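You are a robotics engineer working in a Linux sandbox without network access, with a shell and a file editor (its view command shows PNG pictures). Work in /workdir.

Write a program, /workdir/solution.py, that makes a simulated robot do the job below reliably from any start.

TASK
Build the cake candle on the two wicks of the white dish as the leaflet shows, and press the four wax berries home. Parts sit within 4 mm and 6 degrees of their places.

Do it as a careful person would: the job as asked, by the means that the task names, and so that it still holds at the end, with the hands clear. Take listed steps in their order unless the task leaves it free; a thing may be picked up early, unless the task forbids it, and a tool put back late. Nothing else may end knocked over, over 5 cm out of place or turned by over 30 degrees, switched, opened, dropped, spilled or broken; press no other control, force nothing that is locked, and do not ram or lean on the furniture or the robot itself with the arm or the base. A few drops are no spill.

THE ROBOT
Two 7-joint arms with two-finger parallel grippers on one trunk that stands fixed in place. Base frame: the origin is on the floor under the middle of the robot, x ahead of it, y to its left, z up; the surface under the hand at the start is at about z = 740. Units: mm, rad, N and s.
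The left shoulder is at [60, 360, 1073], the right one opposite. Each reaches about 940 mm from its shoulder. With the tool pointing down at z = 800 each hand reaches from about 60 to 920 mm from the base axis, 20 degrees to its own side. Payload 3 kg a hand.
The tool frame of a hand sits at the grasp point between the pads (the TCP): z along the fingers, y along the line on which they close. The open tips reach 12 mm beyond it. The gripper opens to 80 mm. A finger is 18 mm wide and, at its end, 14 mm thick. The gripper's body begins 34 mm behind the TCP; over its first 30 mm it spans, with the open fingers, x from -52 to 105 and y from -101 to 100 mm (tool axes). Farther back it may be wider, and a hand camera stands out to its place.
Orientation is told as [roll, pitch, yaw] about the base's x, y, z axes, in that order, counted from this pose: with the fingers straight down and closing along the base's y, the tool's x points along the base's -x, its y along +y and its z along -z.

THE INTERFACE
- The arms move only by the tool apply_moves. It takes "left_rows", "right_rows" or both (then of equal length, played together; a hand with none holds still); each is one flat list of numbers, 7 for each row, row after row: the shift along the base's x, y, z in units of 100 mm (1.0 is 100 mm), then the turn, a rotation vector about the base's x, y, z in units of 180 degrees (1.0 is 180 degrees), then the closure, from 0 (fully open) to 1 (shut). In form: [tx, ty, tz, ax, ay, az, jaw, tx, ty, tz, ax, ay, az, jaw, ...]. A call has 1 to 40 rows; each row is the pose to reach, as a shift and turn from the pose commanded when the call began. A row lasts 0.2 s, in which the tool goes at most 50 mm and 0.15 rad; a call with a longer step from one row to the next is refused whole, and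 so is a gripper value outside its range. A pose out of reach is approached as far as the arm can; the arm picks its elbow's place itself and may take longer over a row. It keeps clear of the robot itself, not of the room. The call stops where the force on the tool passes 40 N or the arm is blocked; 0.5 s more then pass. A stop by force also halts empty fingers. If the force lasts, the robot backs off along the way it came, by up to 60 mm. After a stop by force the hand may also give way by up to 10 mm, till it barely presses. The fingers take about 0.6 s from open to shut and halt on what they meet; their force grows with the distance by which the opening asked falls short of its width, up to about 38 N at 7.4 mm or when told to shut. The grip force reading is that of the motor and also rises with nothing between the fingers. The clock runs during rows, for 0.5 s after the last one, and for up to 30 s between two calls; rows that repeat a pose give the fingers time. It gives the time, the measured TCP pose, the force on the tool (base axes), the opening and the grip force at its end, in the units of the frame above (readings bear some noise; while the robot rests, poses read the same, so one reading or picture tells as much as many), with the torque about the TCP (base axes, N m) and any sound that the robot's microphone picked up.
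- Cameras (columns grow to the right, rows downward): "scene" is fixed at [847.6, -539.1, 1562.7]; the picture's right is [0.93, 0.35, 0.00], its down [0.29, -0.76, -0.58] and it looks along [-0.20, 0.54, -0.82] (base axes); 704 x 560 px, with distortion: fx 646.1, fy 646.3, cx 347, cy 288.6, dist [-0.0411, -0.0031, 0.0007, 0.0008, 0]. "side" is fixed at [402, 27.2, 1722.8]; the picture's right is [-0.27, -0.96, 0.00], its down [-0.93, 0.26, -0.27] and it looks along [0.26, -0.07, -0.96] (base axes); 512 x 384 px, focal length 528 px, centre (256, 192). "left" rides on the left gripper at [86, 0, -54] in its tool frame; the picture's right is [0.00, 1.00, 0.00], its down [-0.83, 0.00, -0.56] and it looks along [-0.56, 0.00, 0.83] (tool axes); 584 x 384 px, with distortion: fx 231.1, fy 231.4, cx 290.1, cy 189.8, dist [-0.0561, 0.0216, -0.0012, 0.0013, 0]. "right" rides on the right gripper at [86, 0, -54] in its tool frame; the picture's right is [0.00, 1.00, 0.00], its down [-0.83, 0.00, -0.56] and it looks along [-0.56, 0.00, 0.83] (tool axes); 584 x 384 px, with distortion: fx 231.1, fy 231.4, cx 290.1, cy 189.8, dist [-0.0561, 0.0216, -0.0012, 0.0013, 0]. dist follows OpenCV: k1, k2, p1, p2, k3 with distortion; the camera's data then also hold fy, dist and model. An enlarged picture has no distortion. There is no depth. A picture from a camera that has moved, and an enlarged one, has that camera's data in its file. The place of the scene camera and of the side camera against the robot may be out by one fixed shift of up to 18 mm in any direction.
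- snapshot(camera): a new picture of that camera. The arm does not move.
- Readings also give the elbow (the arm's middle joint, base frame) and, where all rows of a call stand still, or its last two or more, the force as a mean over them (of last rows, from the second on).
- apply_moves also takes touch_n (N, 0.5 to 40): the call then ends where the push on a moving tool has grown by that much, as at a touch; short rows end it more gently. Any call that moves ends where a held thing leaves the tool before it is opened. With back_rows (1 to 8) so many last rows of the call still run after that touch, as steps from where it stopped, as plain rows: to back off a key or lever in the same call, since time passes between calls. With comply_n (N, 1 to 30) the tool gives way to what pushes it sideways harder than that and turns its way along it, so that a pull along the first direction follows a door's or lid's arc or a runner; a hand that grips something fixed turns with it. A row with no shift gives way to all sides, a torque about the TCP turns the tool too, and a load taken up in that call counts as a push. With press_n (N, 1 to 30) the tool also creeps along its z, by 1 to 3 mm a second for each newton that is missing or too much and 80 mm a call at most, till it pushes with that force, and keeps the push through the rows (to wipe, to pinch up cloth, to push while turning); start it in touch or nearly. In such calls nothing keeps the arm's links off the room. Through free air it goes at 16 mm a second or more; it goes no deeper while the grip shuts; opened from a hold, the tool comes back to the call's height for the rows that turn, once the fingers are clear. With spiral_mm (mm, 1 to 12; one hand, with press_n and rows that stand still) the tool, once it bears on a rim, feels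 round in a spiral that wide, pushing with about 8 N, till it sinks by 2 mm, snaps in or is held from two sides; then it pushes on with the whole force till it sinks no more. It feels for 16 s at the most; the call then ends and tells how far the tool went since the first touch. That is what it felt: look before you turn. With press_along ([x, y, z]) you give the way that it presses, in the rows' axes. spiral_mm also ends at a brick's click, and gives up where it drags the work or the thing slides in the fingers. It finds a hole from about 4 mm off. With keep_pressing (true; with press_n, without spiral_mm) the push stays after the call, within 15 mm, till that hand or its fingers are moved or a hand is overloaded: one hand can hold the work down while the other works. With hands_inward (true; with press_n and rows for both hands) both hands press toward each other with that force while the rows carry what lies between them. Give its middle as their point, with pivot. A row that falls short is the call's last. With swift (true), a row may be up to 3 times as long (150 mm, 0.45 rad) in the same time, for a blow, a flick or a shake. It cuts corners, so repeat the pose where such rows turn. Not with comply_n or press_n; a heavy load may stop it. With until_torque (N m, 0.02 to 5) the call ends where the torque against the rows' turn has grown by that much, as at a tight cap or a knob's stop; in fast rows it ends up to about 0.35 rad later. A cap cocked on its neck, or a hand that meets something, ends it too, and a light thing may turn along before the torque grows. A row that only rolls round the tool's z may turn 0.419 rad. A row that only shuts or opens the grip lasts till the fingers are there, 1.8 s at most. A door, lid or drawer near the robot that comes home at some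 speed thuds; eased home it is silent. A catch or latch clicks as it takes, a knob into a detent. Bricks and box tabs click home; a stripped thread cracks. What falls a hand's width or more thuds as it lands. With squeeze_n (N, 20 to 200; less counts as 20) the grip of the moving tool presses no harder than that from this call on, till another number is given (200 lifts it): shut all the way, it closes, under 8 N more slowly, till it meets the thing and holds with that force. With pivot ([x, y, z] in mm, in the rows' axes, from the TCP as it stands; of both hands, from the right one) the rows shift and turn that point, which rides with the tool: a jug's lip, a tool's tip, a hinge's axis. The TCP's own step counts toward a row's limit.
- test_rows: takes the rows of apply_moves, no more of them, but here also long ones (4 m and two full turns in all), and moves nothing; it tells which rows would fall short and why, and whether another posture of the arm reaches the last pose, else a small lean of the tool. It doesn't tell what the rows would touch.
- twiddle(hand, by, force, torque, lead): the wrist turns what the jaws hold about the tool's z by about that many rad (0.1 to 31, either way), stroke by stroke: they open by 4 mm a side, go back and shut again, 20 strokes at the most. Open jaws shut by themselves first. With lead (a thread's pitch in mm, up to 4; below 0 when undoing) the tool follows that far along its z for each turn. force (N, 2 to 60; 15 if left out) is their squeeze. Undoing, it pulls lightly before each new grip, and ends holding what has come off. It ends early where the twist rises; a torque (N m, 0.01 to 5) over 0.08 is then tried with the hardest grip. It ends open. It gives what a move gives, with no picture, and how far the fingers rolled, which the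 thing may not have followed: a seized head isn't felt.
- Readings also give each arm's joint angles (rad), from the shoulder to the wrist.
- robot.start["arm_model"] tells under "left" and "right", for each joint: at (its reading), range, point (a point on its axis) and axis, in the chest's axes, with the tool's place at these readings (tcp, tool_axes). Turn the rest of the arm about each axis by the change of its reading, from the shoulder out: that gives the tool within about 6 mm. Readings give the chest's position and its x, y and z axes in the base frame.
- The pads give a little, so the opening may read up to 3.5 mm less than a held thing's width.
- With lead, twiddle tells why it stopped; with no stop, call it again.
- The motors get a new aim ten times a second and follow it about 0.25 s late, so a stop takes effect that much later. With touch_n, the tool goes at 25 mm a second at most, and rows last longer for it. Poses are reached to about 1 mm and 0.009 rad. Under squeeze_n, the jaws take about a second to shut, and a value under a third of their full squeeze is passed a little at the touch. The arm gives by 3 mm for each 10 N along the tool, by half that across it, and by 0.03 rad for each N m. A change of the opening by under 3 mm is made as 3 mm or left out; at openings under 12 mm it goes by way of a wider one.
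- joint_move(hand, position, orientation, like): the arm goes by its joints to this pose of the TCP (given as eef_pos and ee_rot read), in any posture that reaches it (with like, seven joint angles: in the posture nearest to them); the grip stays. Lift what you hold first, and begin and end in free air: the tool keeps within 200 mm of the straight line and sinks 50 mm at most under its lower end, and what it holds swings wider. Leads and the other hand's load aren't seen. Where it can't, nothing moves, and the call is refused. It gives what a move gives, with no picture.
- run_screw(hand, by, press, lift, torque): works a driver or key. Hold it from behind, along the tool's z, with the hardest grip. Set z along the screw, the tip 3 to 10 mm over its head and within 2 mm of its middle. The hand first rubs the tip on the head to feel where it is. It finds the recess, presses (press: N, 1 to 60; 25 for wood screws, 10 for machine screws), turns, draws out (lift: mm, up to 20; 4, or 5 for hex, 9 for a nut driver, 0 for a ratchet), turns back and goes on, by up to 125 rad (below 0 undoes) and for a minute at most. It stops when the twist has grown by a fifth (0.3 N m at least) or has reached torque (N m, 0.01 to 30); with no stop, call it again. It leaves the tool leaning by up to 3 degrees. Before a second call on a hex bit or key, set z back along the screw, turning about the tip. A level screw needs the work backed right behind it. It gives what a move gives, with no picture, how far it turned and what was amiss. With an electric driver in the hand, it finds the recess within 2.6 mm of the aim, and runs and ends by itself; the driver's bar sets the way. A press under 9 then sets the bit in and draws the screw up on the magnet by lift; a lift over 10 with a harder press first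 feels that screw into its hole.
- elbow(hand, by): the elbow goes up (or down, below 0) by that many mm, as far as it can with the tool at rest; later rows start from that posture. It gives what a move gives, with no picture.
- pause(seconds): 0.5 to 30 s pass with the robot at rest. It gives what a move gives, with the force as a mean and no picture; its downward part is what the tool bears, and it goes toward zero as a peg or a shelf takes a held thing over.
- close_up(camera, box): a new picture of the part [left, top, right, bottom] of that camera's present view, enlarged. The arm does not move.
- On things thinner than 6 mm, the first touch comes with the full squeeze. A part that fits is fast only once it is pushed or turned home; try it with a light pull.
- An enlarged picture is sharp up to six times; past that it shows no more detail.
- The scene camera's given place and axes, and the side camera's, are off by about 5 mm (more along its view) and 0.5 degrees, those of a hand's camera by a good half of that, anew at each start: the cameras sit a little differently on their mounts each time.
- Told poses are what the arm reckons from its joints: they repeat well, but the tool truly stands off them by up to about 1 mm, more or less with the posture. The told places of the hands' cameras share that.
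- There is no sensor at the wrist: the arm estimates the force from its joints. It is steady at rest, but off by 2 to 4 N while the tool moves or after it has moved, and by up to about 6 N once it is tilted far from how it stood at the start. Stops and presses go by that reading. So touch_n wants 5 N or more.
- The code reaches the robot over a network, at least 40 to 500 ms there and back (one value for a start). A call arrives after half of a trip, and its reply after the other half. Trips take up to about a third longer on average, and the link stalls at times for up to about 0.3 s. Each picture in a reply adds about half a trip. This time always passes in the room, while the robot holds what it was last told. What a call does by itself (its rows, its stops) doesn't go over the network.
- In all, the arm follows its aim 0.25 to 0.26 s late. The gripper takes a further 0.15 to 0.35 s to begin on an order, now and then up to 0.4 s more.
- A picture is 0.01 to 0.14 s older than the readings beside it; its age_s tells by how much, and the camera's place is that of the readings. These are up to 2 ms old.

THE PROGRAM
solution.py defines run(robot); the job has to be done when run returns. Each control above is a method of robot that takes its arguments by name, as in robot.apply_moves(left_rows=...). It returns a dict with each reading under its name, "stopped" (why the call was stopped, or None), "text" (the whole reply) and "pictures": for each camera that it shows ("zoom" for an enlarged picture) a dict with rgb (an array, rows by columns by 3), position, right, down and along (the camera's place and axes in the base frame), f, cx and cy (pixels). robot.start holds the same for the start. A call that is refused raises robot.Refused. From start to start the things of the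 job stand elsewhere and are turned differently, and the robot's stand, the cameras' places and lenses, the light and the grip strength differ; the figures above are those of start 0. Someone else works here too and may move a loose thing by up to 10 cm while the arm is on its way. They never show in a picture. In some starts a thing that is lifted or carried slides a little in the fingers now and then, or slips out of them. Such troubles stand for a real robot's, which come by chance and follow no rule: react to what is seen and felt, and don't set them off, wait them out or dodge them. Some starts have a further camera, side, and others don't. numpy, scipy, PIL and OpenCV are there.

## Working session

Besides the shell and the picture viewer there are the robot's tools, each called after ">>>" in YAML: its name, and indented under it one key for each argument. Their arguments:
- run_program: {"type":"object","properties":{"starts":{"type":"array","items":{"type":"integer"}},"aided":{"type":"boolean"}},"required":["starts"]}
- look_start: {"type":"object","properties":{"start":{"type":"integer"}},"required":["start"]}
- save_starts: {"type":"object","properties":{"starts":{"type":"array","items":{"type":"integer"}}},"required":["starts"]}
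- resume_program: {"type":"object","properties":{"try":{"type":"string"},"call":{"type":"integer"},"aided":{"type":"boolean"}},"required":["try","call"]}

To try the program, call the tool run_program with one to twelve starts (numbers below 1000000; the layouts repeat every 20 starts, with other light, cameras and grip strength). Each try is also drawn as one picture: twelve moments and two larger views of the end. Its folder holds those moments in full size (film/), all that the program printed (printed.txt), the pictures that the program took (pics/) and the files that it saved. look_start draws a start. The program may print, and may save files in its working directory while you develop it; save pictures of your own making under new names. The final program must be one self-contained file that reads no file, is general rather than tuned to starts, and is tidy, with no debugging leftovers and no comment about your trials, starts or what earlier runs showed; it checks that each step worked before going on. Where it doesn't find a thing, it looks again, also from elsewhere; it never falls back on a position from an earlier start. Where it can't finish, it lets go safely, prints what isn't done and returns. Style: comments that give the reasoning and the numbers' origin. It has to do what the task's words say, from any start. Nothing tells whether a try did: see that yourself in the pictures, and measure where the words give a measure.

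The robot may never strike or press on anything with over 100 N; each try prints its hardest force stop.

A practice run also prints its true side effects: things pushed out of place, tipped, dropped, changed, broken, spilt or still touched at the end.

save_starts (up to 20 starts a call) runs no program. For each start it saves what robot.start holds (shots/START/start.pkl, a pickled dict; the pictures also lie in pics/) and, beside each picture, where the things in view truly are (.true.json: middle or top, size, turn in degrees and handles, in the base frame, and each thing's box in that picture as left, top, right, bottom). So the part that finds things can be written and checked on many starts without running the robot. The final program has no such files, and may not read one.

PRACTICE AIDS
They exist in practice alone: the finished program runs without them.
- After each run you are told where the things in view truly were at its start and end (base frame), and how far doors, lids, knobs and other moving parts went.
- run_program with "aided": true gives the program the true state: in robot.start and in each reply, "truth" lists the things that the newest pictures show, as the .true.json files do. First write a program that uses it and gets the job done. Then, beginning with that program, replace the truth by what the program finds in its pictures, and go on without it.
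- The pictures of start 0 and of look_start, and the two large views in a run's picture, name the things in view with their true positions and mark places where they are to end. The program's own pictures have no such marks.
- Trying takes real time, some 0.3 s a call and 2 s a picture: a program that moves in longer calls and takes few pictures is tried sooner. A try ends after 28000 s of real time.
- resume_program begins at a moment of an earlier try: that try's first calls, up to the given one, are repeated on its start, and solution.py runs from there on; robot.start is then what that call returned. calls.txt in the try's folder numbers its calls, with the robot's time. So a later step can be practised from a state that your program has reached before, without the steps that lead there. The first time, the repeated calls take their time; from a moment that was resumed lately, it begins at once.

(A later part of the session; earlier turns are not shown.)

```bash
cd /workdir; sed -n 275,495p src/g_job.py
```

```text
    def layer_grasps(self, layer):
        """Grasps across the width. The tips end 2.5 mm over the underside, which is below the cream's beads.

        On a layer that rests on something they end as low as there is room, 5 mm under its top at least.
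        """
        grasps, wicks, is_flat = [], self.scene.wicks(), layer.lies_flat
        tips = [2.5] if is_flat else np.arange(-3, THICKNESS[layer.kind] - 5, 2.7)
        for offset, pitch, tip, hand in product((0, 14, -14, 28, -28, 42, -42), (0, 12, -12, 24, -24), tips, self.hands):
            height = tip + FINGER_TIP * np.cos(np.radians(pitch)) + FINGER_HALF * abs(np.sin(np.radians(pitch)))
            grip = aim((offset, 0, height), 0, pitch)
            # A hand that cannot reach the dish may still bring the layer nearer.
            cost = abs(offset) / 35 + abs(pitch) / 30 + (min(self.release(hand, grip, wicks)[0], 9) if is_flat else max(tip, 0) / 2)
            grasps += [Grasp(cost, hand, layer.pose @ flat(0, 0, 0, turn) @ grip, LAYER_OPENING, LAYER_READINGS) for turn in (0, np.pi)]
        return grasps

    def slides(self, layer):
        """Free level ways (lists of poses) to where the layer can be taken, the shortest first."""
        scene, obstacles = self.scene, self.scene.obstacles(layer)
        near, level = obstacles[norm(obstacles - layer.place, axis=1) < 280], flat(*layer.place, yaw_of(layer.pose))

        def room(pose):
            """How far the layer is from what reaches above its underside, and from the table's edge."""
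            local = put(inv(pose), near)
            beside = np.abs(local[(local[:, 2] > 2) & (local[:, 2] < 40), :2]) - np.array(LAYER) / 2
            return np.array([beside.max(1).min(initial=99), Part(layer.kind, pose).solids()[0][:, 0].min() - scene.borders.near])

        least = np.minimum(room(layer.pose) - 1, 6)        # it may begin in touch with a neighbour, or over the edge
        steps = range(-135, 136, 15)
        for x, y, turn in sorted(product(steps, steps, np.radians(range(-90, 91, 30))), key=lambda way: norm(way[:2]) + 60 * abs(way[2]))[1:]:
            count = int(np.hypot(x, y) + 60 * abs(turn)) // 6 + 2
            way = [level @ flat(x * part, y * part, 0, turn * part) @ inv(level) @ layer.pose for part in np.linspace(0, 1, count)]
            end = flat(*way[-1][:2, 3], TABLE, yaw_of(way[-1]))        # off what it leans on, it sinks flat
            if room(end)[0] < 10 or any((room(pose) < least).any() for pose in way):
                continue
            grasps = [end @ aim((offset, 0, 2.5 + FINGER_TIP), yaw) for offset in (0, 28, -28) for yaw in (0, 180)]
            if any(min(hand.strain(pose) for hand in self.hands) < 0.7 and scene.room(pose, LAYER_OPENING, obstacles)[0] > 6 for pose in grasps):
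                yield way

    def slide(self, layer):
        """Slides a layer out of a tight place with the finger tips on its top, the palm along it.

        The pads hold the wax better than the table does: under 8 N it follows within about 3 mm.
        """
        obstacles, top = self.scene.obstacles(layer), THICKNESS[layer.kind]
        grips = [aim((offset, 0, top + FINGER_TIP), yaw, pitch) for pitch in (0, 20, -20, 40, -40) for offset in (0, 20, -20) for yaw in (90, -90)]

        def plan():
            for way in islice(self.slides(layer), 40):
                for grip, hand in product(grips, sorted(self.hands, key=lambda hand: norm(hand.shoulder - layer.place))):
                    poses = [pose @ grip for pose in way[::3] + way[-1:]]
                    lasts = [hand.posture(pose)[2] for pose in poses]
                    if np.ptp(lasts) < np.pi and all(hand.strain(pose) < 1 and self.is_free(hand, pose, obstacles, 3, SLIDING_OPENING) for pose in poses):
                        return hand, grip, way
            raise Trouble(f"there is no room to slide the {layer.kind}")

        hand, grip, way = plan()
        self.park(self.body.other(hand))
        self.travel(hand, raised(way[0] @ grip, HOVER), SLIDING_OPENING)
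        self.measure(hand, layer)
        if gap(layer.pose, way[0])[0] > 6:
            raise Trouble(f"the {layer.kind} is not where it was")
        if hand.feel(raised(way[0] @ grip, -4), 5) > 10:
            raise Trouble(f"the fingers met something on their way to the {layer.kind}")
        start = hand.pose
        way = [pose @ inv(way[0]) @ start for pose in way[:1] + way]
        hand.play(way, press_n=8, press_along=[0, 0, -1])
        note('slid', put(way[-1] @ inv(start), layer.place), gap(hand.pose, way[-1]))
        hand.move(raised(hand.pose, HOVER), step=20)

    def sight_dish(self, hand, view):
        """Measures the dish anew, from what shows of it past the cake and the hand's load."""
        scene = self.scene
        hidden = [solid for part in scene.cake() for solid in part.solids(3)]
        if hand.load is not None:
            hidden += [put(view.tool, solid) for solid in hand.load.solids(2)]
        pose, agreement = fit("dish", scene.dish.pose, [view], (5, 5, 0.3, 0, 0, 0.1), 6, hidden)
        note('dish', pose[:3, 3], gap(pose, scene.dish.pose), agreement)
        if agreement < 0.55:
            return False
        scene.dish.pose = pose
        return True

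    def look_past_layer(self, hand):
        """Measures a dish that the held layer hides: from 240 mm, it shows whole 150 mm to one side."""
        yaw = np.degrees(yaw_and_lean(hand.pose)[0])
        for side in sorted((hand.pose[:3, 1], -hand.pose[:3, 1]), key=lambda side: side[0]):
            with suppress(Trouble):
                self.travel(hand, hand.facing(self.scene.dish.place + 150 * side, 240, yaw, 0))
                if self.sight_dish(hand, hand.snapshot()):
                    return
            self.check_grip(hand)
        raise Trouble("the dish is not where it was")

    def sight_layer(self, hand, view):
        """Measures the held layer anew: it may have slid in the fingers.

        Its outline tells little of a slide along its length, for the far end shows much aslant and a
        cream's beads repeat. So the outline is only left to refine that, on a smooth layer.
        """
        layer, slack = hand.load, (8, 0.5, 2, 0.01, 0.1, 0.02)
        turn = flat(0, 0, 0, np.pi * (layer.pose[0, 0] < 0))       # +x toward the camera
        guess = layer.pose @ turn
        guess = guess @ frame((lengthwise(view, layer.kind, view.tool @ guess), 0, 0))
        pose, agreement = fit(layer.kind, guess, [view], slack, 10, holder=hand)
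        pose = pose @ frame(put(inv(pose), guess[:3, 3]) * (1, 0, 0))
        pose = pose @ frame((lengthwise(view, layer.kind, view.tool @ pose), 0, 0))
        if layer.kind in TOP_FACES:
            pose, agreement = fit(layer.kind, pose, [view], slack, 2, holder=hand)
        note('held', put(inv(layer.pose), pose[:3, 3]), np.degrees(turn_of(inv(layer.pose) @ pose @ turn)), agreement)
        if agreement < 0.5:
            raise Trouble(f"the {layer.kind} does not sit in the hand as it did")
        layer.pose = pose @ turn

    def thread(self, hand):
        """Lowers the held layer over the wicks and lets go of it."""
        scene, layer = self.scene, hand.load
        cost, turn, _ = self.release(hand, inv(layer.pose), scene.obstacles(scene.dish))
        if np.isinf(cost):
            raise Trouble(f"the {hand.name} hand cannot bring the {layer.kind} to the dish")

        def with_underside_at(z, aside=(0, 0)):
            seat = scene.seat(scene.stacked)
            return seat @ flat(*aside, z - seat[2, 3], turn) @ inv(layer.pose)

        tips = TABLE + WICK_TOP
        self.travel(hand, with_underside_at(tips + 14))
        for aside in ASIDES:
            for _ in range(3):
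                self.check_grip(hand)
                view = hand.snapshot()
                self.sight_layer(hand, view)
                if not self.sight_dish(hand, view):
                    self.look_past_layer(hand)
                    self.travel(hand, with_underside_at(tips + 14))
                distance, angle = gap(hand.pose, with_underside_at(tips + 14))
                if distance < 4 and angle < 0.05:
                    break
                hand.move(with_underside_at(tips + 14))
            hand.move(with_underside_at(tips + 4, aside), step=5)
            hand.settle(with_underside_at(tips + 4, aside), 0.35)
            lift = self.release(hand, inv(layer.pose), scene.obstacles(scene.dish))[2]
            # Wicks that miss the holes stop the layer at their tips, 24 mm or more short.
            short = hand.feel(with_underside_at(scene.seat(scene.stacked)[2, 3] + lift, aside), 6, 4)
            note('thread', lift, short, hand.reading('wrist_force'), aside, turn)
            self.check_grip(hand)
            if short < 8:
                break
            hand.move(with_underside_at(tips + 14), step=15)
        else:
            raise Trouble(f"the {layer.kind} does not go over the wicks")
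        hand.open(LAYER_OPENING)
        hand.move(at_least(hand.pose, CRUISE), step=20)

    def turn_over(self, hand):
        """Holds a layer on edge for the other hand, which takes it from the other face and lays it down."""
        helper, layer, obstacles = self.body.other(hand), hand.load, self.scene.obstacles()
        self.sight_layer(hand, hand.snapshot())
        over = frame((0, 0, THICKNESS[layer.kind]), (np.pi, 0, 0))
        along = inv(layer.pose)[0, 3]
        along -= np.copysign(30, along)        # 12 mm between the two hands' fingers
        back = frame((0, 0, -140))             # there the helper turns clear of the hand
        for place, roll, yaw in product(meeting_places(), np.radians([0, 180, 90, -90]), (0, 180)):
            upright = place[hand.name] @ axes((0, 0, 0), (0, np.sin(roll), np.cos(roll)), (-1, 0, 0))
            mine, theirs = upright @ inv(layer.pose), upright @ over @ aim((along, 0, 2.5 + FINGER_TIP), yaw)
            if self.are_easy([(hand, mine), (helper, theirs), (helper, theirs @ back)], obstacles, LAYER_OPENING):
                break
        else:
            raise Trouble("there is no room for the hands to meet")
        note('meet', upright[:3, 3], np.degrees(roll), yaw)
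        self.travel(hand, mine)
        self.travel(helper, theirs @ back, LAYER_OPENING)
        self.check_grip(hand)
        theirs = hand.pose @ inv(mine) @ theirs
        helper.move(theirs @ frame((0, 0, -25)), step=20)
        if helper.feel(theirs) > 3:
            raise Trouble(f"the fingers met something on their way round the {layer.kind}")
        helper.settle(theirs)
        helper.shut(LAYER_SQUEEZE)
        note('passed', helper.opening, helper.reading('wrist_force'))
        if not LAYER_READINGS[0] < helper.opening < LAYER_READINGS[1]:
            helper.open(LAYER_OPENING)
            raise Trouble(f"the {helper.name} hand does not get hold of the {layer.kind}")
        helper.load = Part(layer.kind, inv(helper.pose) @ hand.pose @ layer.pose @ over)
        hand.open(LAYER_OPENING)
        hand.move(hand.pose @ back, step=20)
        self.park(hand)
        self.set_down(helper)

    def add_layer(self):
        scene = self.scene
        layer = self.lying(ORDER[scene.stacked])
        for berry in [part for part in scene.loose if part.is_berry and put(inv(layer.pose), part.place)[2] > 2]:
            if KDTree(layer.surface()).query(berry.surface())[0].min() < 3.5:       # lies on it or leans on it
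                with suppress(NoRoom):
                    self.set_down(self.take(berry, self.body_grasps).hand)
        # One that rests on something is only got flat for now: both may shift any way as they part.
        self.up_to_date = layer.lies_flat
        try:
            hand = self.take(layer, self.layer_grasps).hand
        except NoRoom:
            self.slide(layer)
            self.up_to_date = False
            return
        if not self.up_to_date:
            self.set_down(hand)
        elif layer.inverted:
            self.turn_over(hand)
        else:
            self.thread(hand)
            if not scene.has_grown([hand.snapshot()], 0.4):        # glare may hide a third of it
                raise Trouble(f"the {layer.kind} does not show on the cake")
            scene.stacked += 1

    # -- The berries ------------------------------------------------------------------------------
    def square_grasps(self, berry, along):
        """Grasps across the berry's axis that leave its base clear of the fingers, on the camera's side."""
        axis, grasps = berry.pose[:3, 2], []
        at_socket = {hand: self.facing_cake(hand, along, FROM_ABOVE)[0] if abs(axis[2]) < 0.7 else np.inf for hand in self.hands}
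        for pitch, roll, depth, hand in product((0, 10, -10), (0, 10, -10, 20, -20), (4.5, 6, 7.5), self.hands):
            # The fingers keep 1.5 mm behind the base's plane over the 8 mm to either side of the axis.
```

```bash
cd /workdir; cat src/a_base.py src/b_view.py src/c_hand.py
```

```text
"""Builds the cake candle: six wax layers on the dish's two wicks, then four berries.

Plan
  1. Both hand cameras survey the table; the same pictures calibrate their mounts.
  2. Each layer is taken across its width, measured in the hand and lowered over the wicks.
  3. The berries lie on their sides. A hand takes one across its body, stands it on the other
     hand's fingers, takes it again from the tip, sets the peg in its socket and presses it home.
Every step is checked by sight or feel. When one did not work, the table is surveyed afresh and the
job goes on from what shows. A part that lies awkwardly is first slid, laid flat or turned over.

Units are mm, N and rad (degrees where a name or comment says so). A pose is a 4 x 4 matrix.
"""
from collections import Counter
from contextlib import suppress
from dataclasses import dataclass
from functools import cache, cached_property
from itertools import combinations, islice, product

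import cv2
import numpy as np
from scipy import ndimage
from scipy.optimize import least_squares
from scipy.spatial import KDTree
from scipy.spatial.transform import Rotation

# ---------------------------------------------------------------------------------------------
# The parts. Sizes were measured in enlarged pictures from several sides.
# ---------------------------------------------------------------------------------------------
TABLE = 740.0
ORDER = ("brown", "cream", "pink", "cream", "yellow", "green")    # the leaflet's steps 2 to 7
THICKNESS = {"brown": 14.0, "cream": 10.0, "pink": 14.0, "yellow": 14.0, "green": 11.0}
LAYER = (120.0, 50.0)
DISH = (162.0, 88.0)
DISH_TOP = 9.0
WICKS = (-30.0, 30.0)                  # along the dish; the layers' holes lie alike
WICK_TOP = 95.0
BLOCK = (172.0, 34.0, 16.0)            # the wooden berry block, only ever an obstacle here
BLOCK_PITCH = 44.0                     # from one of its four holes to the next
LEAFLET = (420.0, 193.0, 265.0)        # wide, deep and high
# The leaflet's step 8, with each socket's place along the icing.
SOCKETS = ((-13.0, "blackberry"), (13.0, "blackberry"), (-48.0, "strawberry"), (48.0, "strawberry"))
# A berry's radius along its axis, from the middle of its thick part (0) toward the tip.
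BASE = -8.0                            # its flat base, from which the peg sticks out
PEG_END = BASE - 8.8
PEG = [(PEG_END, 1.8), (PEG_END + 1, 2.7), (BASE + 1, 2.7)]
PROFILE = {
    "blackberry": [(BASE, 7.2), (-5.5, 8.6), (-0.7, 9.2), (4, 8.6), (8.5, 6.4), (11.7, 2.0)],
    "strawberry": [(BASE, 7.3), (-4.7, 10.1), (-1, 10.25), (3, 9.8), (7, 7.9), (12.5, 4.9), (14.3, 3.2), (15, 1.0)],
}

# Colours as (log R/G, log B/G, log G), less those of the table's wood in the same picture:
# that takes out the colour cast and the exposure. Each is a middle and a half range.
COLOUR = {
    "brown": ((0.19, 0.29, -0.80), (0.14, 0.21, 0.60)),
    "pink": ((0.27, 0.60, -0.15), (0.14, 0.16, 0.60)),
    "yellow": ((-0.02, -0.36, 0.10), (0.12, 0.21, 0.55)),
    "green": ((-0.43, 0.20, 0.15), (0.12, 0.11, 0.60)),
    "white": ((-0.18, 0.45, 0.35), (0.10, 0.15, 0.50)),
    "wood": ((0.01, 0.05, -0.20), (0.10, 0.24, 0.75)),
    "pad": ((-0.18, 0.40, -1.55), (0.22, 0.30, 0.85)),       # the black finger pads
    "mat": ((-0.35, 0.38, -0.15), (0.09, 0.11, 0.50)),     # the green table next to the wooden one
}
WOOD_HUE = np.array([0.17, -0.51])     # the wood's own log R/G and log B/G in white light

HANDS = ("left", "right")
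UP = np.array([0.0, 0.0, 1.0])
inv = np.linalg.inv
norm = np.linalg.norm


class Trouble(Exception):
    """A step did not work out; it may be tried again."""


class Missing(Trouble):
    """A part does not show in the survey."""


class NoRoom(Trouble):
    """No hand can get at a part where it lies."""


# ---------------------------------------------------------------------------------------------
# Geometry
# ---------------------------------------------------------------------------------------------
def unit(v):
    v = np.asarray(v, float)
    return v / np.maximum(norm(v, axis=-1, keepdims=True), 1e-9)


def across(v, axis):
    """The direction of v's part at right angles to the unit vector axis."""
    return unit(v - axis * np.dot(v, axis))


def wrap(angle, period=2 * np.pi):
    return (angle + period / 2) % period - period / 2


def frame(position=(0, 0, 0), turn=(0, 0, 0)):
    pose = np.eye(4)
    pose[:3, :3] = cv2.Rodrigues(np.array(turn, float))[0]
    pose[:3, 3] = position
    return pose


def flat(x, y, z, yaw):
    return frame((x, y, z), (0, 0, yaw))


def axes(position, x, z):
    """The pose with this z axis whose x axis comes closest to x."""
    z = unit(z)
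    x = across(np.asarray(x, float), z)
    pose = frame(position)
    pose[:3, :3] = np.c_[x, np.cross(z, x), z]
    return pose


def put(pose, points):
    return np.asarray(points, float) @ pose[:3, :3].T + pose[:3, 3]


def raised(pose, by):
    return frame((0, 0, by)) @ pose


def at_least(pose, z):
    return raised(pose, max(0.0, z - pose[2, 3]))


def yaw_of(pose):
    return np.arctan2(pose[1, 0], pose[0, 0])


def turn_of(pose):
    return Rotation.from_matrix(pose[:3, :3]).as_rotvec()


def gap(a, b):
    """Distance and angle between two poses."""
    return norm(a[:3, 3] - b[:3, 3]), norm(turn_of(inv(a) @ b))


DOWN = np.diag([-1.0, 1.0, -1.0, 1.0])


def aim(position, yaw=0.0, pitch=0.0, roll=0.0):
    """A tool pose, in degrees from straight down. A positive pitch raises the camera's side."""
    yaw, pitch, roll = np.radians([yaw, pitch, roll])
    return flat(*position, yaw) @ frame(turn=(0, pitch, 0)) @ frame(turn=(roll, 0, 0)) @ DOWN


def yaw_and_lean(pose):
    """Splits a tool's orientation into a yaw and a lean (a rotation vector) that turns with it."""
    axis = np.cross(-UP, pose[:3, 2])
    lean = unit(axis) * np.arctan2(norm(axis), -pose[2, 2])
    yaw = yaw_of(frame(turn=-lean) @ pose @ DOWN)
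    return yaw, put(flat(0, 0, 0, -yaw), lean)


# ---------------------------------------------------------------------------------------------
# Pictures
# ---------------------------------------------------------------------------------------------
def camera_pose(picture):
    return axes(picture["position"], picture["right"], picture["along"])


class View:
    """One picture of a hand's camera, with the pose and the opening that the hand had.

    The camera is placed by the hand's reading, not by its own told place: the two part by up to
    2 mm with the posture, and the hand moves by the former. Solids before the view are not looked at.
    """

    def __init__(self, hand, picture, before=()):
        self.hand, self.before = hand, list(before)
        self.opening = hand.opening
        self.tool = hand.pose
        self.tools = {each: each.pose for each in hand.body.hands}
        self.focal = np.array([picture["f"], picture.get("fy", picture["f"])])
        self.centre = np.array([picture["cx"], picture["cy"]])
        self.dist = np.array(picture.get("dist", np.zeros(5)), float)
        self.rgb = picture["rgb"]
        self.image = cv2.GaussianBlur(self.rgb.astype(np.float32), (0, 0), 0.8)
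        self.size = np.array(self.rgb.shape[1::-1])

    @property
    def pose(self):
        return self.tool @ self.hand.mount

    @property
    def eye(self):
        return self.pose[:3, 3]

    def pixels(self, points, pose=None):
        """Where points of the base frame show; those behind the camera land far outside."""
        local = put(inv(self.pose if pose is None else pose), points)
        xy = np.clip(local[..., :2] / np.maximum(local[..., 2:], 1e-3), -3, 3)
        if self.dist.any():
            k1, k2, p1, p2, _ = self.dist
            x, y = xy[..., 0], xy[..., 1]
            r2 = np.minimum(x * x + y * y, 3.0)      # the polynomial only holds within the picture
            gain = 1 + k1 * r2 + k2 * r2 * r2
            xy = np.stack([x * gain + 2 * p1 * x * y + p2 * (r2 + 2 * x * x),
                           y * gain + p1 * (r2 + 2 * y * y) + 2 * p2 * x * y], -1)
        return xy * self.focal + self.centre

    def shows(self, points):
        pixels = self.pixels(points)
        return np.all((pixels > 0) & (pixels < self.size), -1)

    def rays(self, pixels):
        xy = (np.asarray(pixels, float).reshape(-1, 1, 2) - self.centre) / self.focal
        xy = cv2.undistortPoints(xy, np.eye(3), self.dist)[:, 0]
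        return unit(np.c_[xy, np.ones(len(xy))]) @ self.pose[:3, :3].T

    def on_plane(self, pixels, z):
        rays = self.rays(pixels)
        return self.eye + rays * (z - self.eye[2]) / np.minimum(rays[:, 2:], -1e-3)

    def scale(self, points):
        """Pixels per mm at these points."""
        return self.focal[0] / np.maximum(put(inv(self.pose), points)[..., 2], 1.0)

    def sample(self, pixels, image=None):
        image = self.image if image is None else image
        grid = np.asarray(pixels, np.float32).reshape(len(pixels), -1, 2)
        values = cv2.remap(image, grid, None, cv2.INTER_LINEAR)
        return values.reshape(np.shape(pixels)[:-1] + image.shape[2:])

    def covered(self, solids):
        """The mask of the picture that these convex solids (each a set of points) hide."""
        mask = np.zeros(self.size[::-1], np.uint8)
        for points in solids:
            hull = cv2.convexHull(np.round(self.pixels(points)).astype(np.int32))
            cv2.fillConvexPoly(mask, hull, 1)
        return mask

    def clear(self, solids=(), margin=1.0):
        """The mask of what is hidden neither by the hand itself nor by these solids."""
        own = [put(self.tool, corners(box, margin)) for box in hand_boxes(self.opening)[:7]]      # fingers and palm
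        mask = 1 - self.covered(own + self.before + list(solids))
        mask[[0, 1, -2, -1]] = mask[:, [0, 1, -2, -1]] = 0
        return mask

    def logs(self):
        """Log R/G, log B/G and log G of each pixel. The 3 calms the grain in the dark."""
        red, green, blue = np.moveaxis(np.log(self.image + 3), 2, 0)
        return np.dstack([red - green, blue - green, green])

    def wood(self):
        """The wood's colour in this picture: the median of the pixels that have about its hue."""
        logs = self.logs()[::3, ::3].reshape(-1, 3)
        woody = np.all(np.abs(logs[:, :2] - self.hand.wood[:2]) < (0.12, 0.22), 1)
        return np.median(logs[woody], 0) if woody.mean() > 0.05 else self.hand.wood

    @cached_property
    def colours(self):
        """Each pixel's colour in the terms of COLOUR."""
        return self.logs() - np.r_[self.hand.wood[:2], self.wood()[2]].astype(np.float32)

    def mask(self, kind):
        """The pixels that have the colour of this kind of thing."""
        if kind in PROFILE:            # berries are dark in green and lean to magenta, like nothing near them
            red, blue = self.colours[..., 0] + WOOD_HUE[0], self.colours[..., 1] + WOOD_HUE[1]
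            # Near sure pixels the test is milder: blur mixes a thin peg with what lies behind it, and
            # a strawberry's rim mirrors the table over some 3 mm.
            if kind == "strawberry":
                sure, maybe = (red > 0.65) & (blue > -0.35), (red > 0.55) & (blue < red - 0.55)
                near = self.focal[0] / 45
            else:
                sure = (red + blue > 0.33) & (blue > 0.08) & (red < 0.65) & (blue > red - 0.25)
                maybe = (red + blue > 0.03) & (blue > red - 0.38) & (red > 0.1) & (self.colours[..., 2] < -0.3)
                near = 8
            return sure | (maybe & (cv2.dilate(sure.astype(np.uint8), np.ones((2 * int(near) + 1,) * 2)) > 0))
        middle, spread = COLOUR["white" if kind in ("cream", "dish") else kind]
        off = self.colours - middle
        off[..., :2][(self.image[..., ::2] > 250) & (off[..., :2] < 0)] = 0       # a burnt-out red or blue is truly stronger
        return np.all(np.abs(off) < spread, -1)


# ---------------------------------------------------------------------------------------------
# The hands
# ---------------------------------------------------------------------------------------------
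FINGER_TIP = 12.0                      # beyond the TCP
FINGER_HALF = 9.0                      # half a finger's width
NO_LIMIT = {"squeeze_n": 200}          # under a limit the jaws creep and may end 3 mm off the opening asked


def hand_boxes(opening):
    """The hand as boxes (x, y and z ranges) in the tool frame, as the other hand's camera measured it."""
    finger = [((-9, 9), (0, 14.5), (-6, FINGER_TIP)), ((-10, 10), (6, 20), (-15, -6)), ((-11, 11), (8, 26), (-34, -15))]
    boxes = [(x, sorted(side * (opening / 2 + np.array(y))), z) for side in (1, -1) for x, y, z in finger]
    return np.array(boxes + [
        ((-19, 19), (-101, 101), (-100, -34)),                                             # palm
        ((-28, 28), (-101, 101), (-104, -66)), ((-33, 33), (-50, 50), (-106, -58)),        # its thicker back
        ((-52, -29), (-17, 17), (-81, -44)),                                               # box on its back
        ((72, 105), (-14, 14), (-81, -47)), ((25, 90), (-14, 14), (-100, -72)),            # camera, stalk
        ((-45, 45), (-45, 45), (-240, -106)), ((-80, -40), (40, 80), (-140, -106))], float)    # wrist, knob


def corners(box, margin=0.0):
    return np.array(list(product(*(np.asarray(box) + (-margin, margin)))))


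def around(point, radius):
    return point + corners([(-radius, radius)] * 3) * 0.75


class Hand:
    """One arm with its gripper and camera."""

    SHOULDER = np.array([60.0, 360.0, 1073.0])
    WRIST_RANGE = (-3.648, 2.077)      # of the last joint

    def __init__(self, body, name):
        self.body, self.name = body, name
        self.side = 1 if name == "left" else -1
        self.shoulder = self.SHOULDER * (1, self.side, 1)
        self.closure = 0.0
        self.load = None               # the Part that it holds, with its pose in the tool frame
        picture = body.robot.start["pictures"][name]
        self.told_mount = inv(self.pose) @ camera_pose(picture)
        self.mount = self.told_mount
        self.wood = None
        self.first_angles = self.reading("joint angles")
        self.first_view = View(self, picture)

    def reading(self, key):
        return np.array(self.body.state[f"{self.name}_{key}"], float)

    @property
    def pose(self):
        roll, pitch, yaw = np.degrees(self.reading("ee_rot"))
        return aim(self.reading("eef_pos"), yaw, pitch, roll)

    @property
    def opening(self):
        return float(self.reading("gripper_width"))

    def posture(self, pose):
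        """Spare reach, wrist bend and last joint angle at a pose, with the elbow up.

        From the arm's model: the wrist lies 207 behind the TCP and 88 aside; shoulder to elbow
        is 327 and elbow to wrist 393, and the forearm's axis is 0.21 rad steeper than that line.
        """
        z = pose[:3, 2]
        behind = pose[:3, 3] - 207 * z
        aside = across((self.shoulder - behind) * (1, 1, 0), z)
        for _ in range(4):
            line = behind + 88 * aside - self.shoulder
            length = norm(line)
            slope = np.arccos(np.clip((393 ** 2 + length ** 2 - 327 ** 2) / (2 * 393 * length), -1, 1)) + 0.21
            forearm = unit(line) * np.cos(slope) - across(UP, unit(line)) * np.sin(slope)
            aside = unit(aside - 2 * across(forearm, z))
        middle = np.mean(self.WRIST_RANGE)
        last = self.side * np.arctan2(aside @ pose[:3, 1], aside @ pose[:3, 0])
        return 719 - length, np.arccos(forearm @ z), middle + wrap(last - middle)

    def strain(self, pose):
        """0 for an easy pose, about 1 at the arm's limits, infinite beyond them."""
        spare, bend, last = self.posture(pose)
        room = min(last - self.WRIST_RANGE[0], self.WRIST_RANGE[1] - last)
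        if spare < 4 or room < 0.06 or bend < 0.1:
            return np.inf
        return max(0, 1 - spare / 40) + max(0, 1 - room / 0.5) + max(0, 1 - bend / 0.45)

    def full_yaw(self, pose, last):
        """The tool's yaw, counted on through full turns as the last joint's angle has it."""
        outward = pose[:2, 3] - self.shoulder[:2]
        expected = np.arctan2(outward[1], outward[0]) + self.side * last
        return expected + wrap(yaw_and_lean(pose)[0] - expected)

    def path(self, targets, step=40.0, turn=0.13):
        """Poses along straight lines through the targets, turning the way the wrist can."""
        poses, start = [], self.pose
        yaw, lean = self.full_yaw(start, self.reading("joint angles")[6]), yaw_and_lean(start)[1]
        for end in targets:
            distance, angle = gap(start, end)
            new_yaw, new_lean = yaw_and_lean(end)
            new_yaw = yaw + wrap(new_yaw - yaw) if angle < 0.3 else self.full_yaw(end, self.posture(end)[2])
            count = int(max(distance / step, (abs(new_yaw - yaw) + norm(new_lean - lean)) / turn)) + 1
            for part in np.arange(1, count + 1) / count:
                position = start[:3, 3] + part * (end[:3, 3] - start[:3, 3])
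                poses.append(flat(*position, yaw + part * (new_yaw - yaw)) @ frame(turn=lean + part * (new_lean - lean)) @ DOWN)
            start, yaw, lean = end, new_yaw, new_lean
        return poses

    def rows(self, poses):
        here, rows, last = self.pose, [], np.zeros(3)
        for pose in poses:
            turn = turn_of(pose @ inv(here))
            last = min(turn, turn - 2 * np.pi * unit(turn), key=lambda way: norm(way - last))    # on past half a turn
            rows += [*(pose[:3, 3] - here[:3, 3]) / 100, *last / np.pi, self.closure]
        return {f"{self.name}_rows": [float(value) for value in rows]}

    def play(self, poses, **options):
        """Runs through the poses, under half a turn to a call; returns why it stopped, or None."""
        for first in range(0, len(poses), 22):
            stopped = self.body.call("apply_moves", **self.rows(poses[first:first + 22]), **options)
            if stopped:
                return stopped
        return None

    def can(self, *targets):
        """Whether the robot itself expects to get through these poses from where the hand is."""
        try:
            return "in reach" in self.body.robot.test_rows(**self.rows(self.path(targets, 150, 0.7)))["text"]
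        except self.body.robot.Refused:
            return False

    def move(self, *targets, step=40.0, opening=None):
        """A move through free air, which has to arrive."""
        if opening is not None:
            self.closure = 1 - opening / 80
        poses = self.path(targets, step)
        stopped = self.play(poses, **({} if opening is None else NO_LIMIT))
        for _ in range(2):
            # The arm may stall where its wrist has to swing round, and a move out of a touch first unbends it.
            stalled = stopped and "blocked" in stopped and norm(self.reading("wrist_force")) < 10
            if stalled or not stopped and gap(self.pose, targets[-1])[0] > 2.5:
                reached = np.argmin([np.dot(gap(self.pose, pose), (1, 300)) for pose in poses])
                stopped = self.play(self.path(poses[reached:], step))
        distance, angle = gap(self.pose, targets[-1])
        if stopped or distance > 4 or angle > 0.04:
            raise Trouble(f"the {self.name} hand fell short by {distance:.0f} mm and {angle:.2f} rad ({stopped})")

    def untwist(self):
        """Goes back to the start's posture. Left alone, the joints wander toward their limits."""
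        if np.abs(self.reading("joint angles") - self.first_angles)[:5].max() > 0.8:
            with suppress(Trouble):
                self.body.call("joint_move", hand=self.name, position=self.reading("eef_pos").tolist(),
                               orientation=self.reading("ee_rot").tolist(), like=self.first_angles.tolist())
            note('untwist', self.name, self.reading("joint angles"), self.body.state["stopped"])

    def is_holding(self):
        """Jaws that lose what they hold shut to under 1 mm; a berry is the thinnest load."""
        return self.load is not None and self.opening > 12

    def settle(self, target, within=0.5):
        """The joints stick and slip by about 1 mm, so a move is repeated till it ends close, above all sideways."""
        for attempt in range(7):
            miss = norm((self.pose[:3, 3] - target[:3, 3]) * (1, 1, 0.5))
            if miss < within + 0.04 * attempt and gap(self.pose, target)[1] < 0.01:
                return
            self.move(target, step=15)

    def feel(self, target, force=7.0, step=3.0):
        """Goes toward the target until it touches something; returns how far it stayed short.

        A stop takes effect 0.25 s late, so the last 8 mm, where a touch is expected, go slowly.
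        """
        direction = unit(target[:3, 3] - self.pose[:3, 3])
        far = [pose for pose in self.path([target], step) if gap(pose, target)[0] > 8]
        near = [pose for pose in self.path([target], 1.5) if gap(pose, target)[0] <= 8]
        self.play(far + near, touch_n=force)
        return float((target[:3, 3] - self.pose[:3, 3]) @ direction)

    def open(self, opening):
        self.closure, self.load = 1 - opening / 80, None
        self.play([self.pose], **NO_LIMIT)
        self.body.call("pause", seconds=0.5)       # the fingers may begin that late

    def shut(self, force):
        self.closure = 1.0
        self.play([self.pose], squeeze_n=force)
        self.body.call("pause", seconds=0.5)

    def finger_tips(self):
        return [put(self.pose, corners(box, 1)) for box in hand_boxes(self.opening)[[0, 3]]]

    def learn_wood(self, views):
        """The wood's colour as this camera shows it, whatever its cast: most of the table's middle is bare."""
        middle = np.array(list(product(range(420, 760, 5), range(-200, 200, 5), [TABLE])))
        self.wood = np.median(np.vstack([view.sample(view.pixels(middle[view.shows(middle)]), view.logs()) for view in views]), 0)
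        for _ in range(2):
            self.wood = np.median([view.wood() for view in views], 0)

    def snapshot(self):
        return View(self, self.body.robot.snapshot(camera=self.name)["pictures"][self.name])

    def close_up(self, points, before=()):
        """An enlarged picture of the part of the view that holds these points, with solids before them."""
        whole = self.first_view
        pixels = whole.pixels(points, self.pose @ self.mount)
        middle, half = (pixels.max(0) + pixels.min(0)) / 2, np.maximum(np.ptp(pixels, axis=0) / 2 + 4, 32)
        low, high = np.maximum(middle - half, 0), np.minimum(middle + half, whole.size)
        if np.any(high - low < 16):
            raise Trouble(f"the {self.name} camera does not face what it should look at")
        reply = self.body.robot.close_up(camera=self.name, box=[int(v) for v in (*low, *high)])
        return View(self, reply["pictures"]["zoom"], before)

    def facing(self, point, distance, yaw, pitch):
        """The tool pose whose camera has the point in the middle of its picture."""
        pose = aim((0, 0, 0), yaw, pitch)
        return frame(point - put(pose @ self.mount, (0, 0, distance))) @ pose


class Body:
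    """The robot with its latest readings."""

    def __init__(self, robot):
        self.robot, self.state, self.hands = robot, robot.start, []
        self.hands = [Hand(self, name) for name in HANDS]
        self.snapped = False           # whether the microphone has heard a snap since this was last reset

    def call(self, control, **arguments):
        try:
            self.state = getattr(self.robot, control)(**arguments)
        except self.robot.Refused as refusal:
            raise Trouble(f"{control} was refused: {refusal}") from refusal
        self.snapped |= "snap" in str(self.state.get("heard"))
        return self.state["stopped"]

    def other(self, hand):
        return self.hands[1 - self.hands.index(hand)]
```

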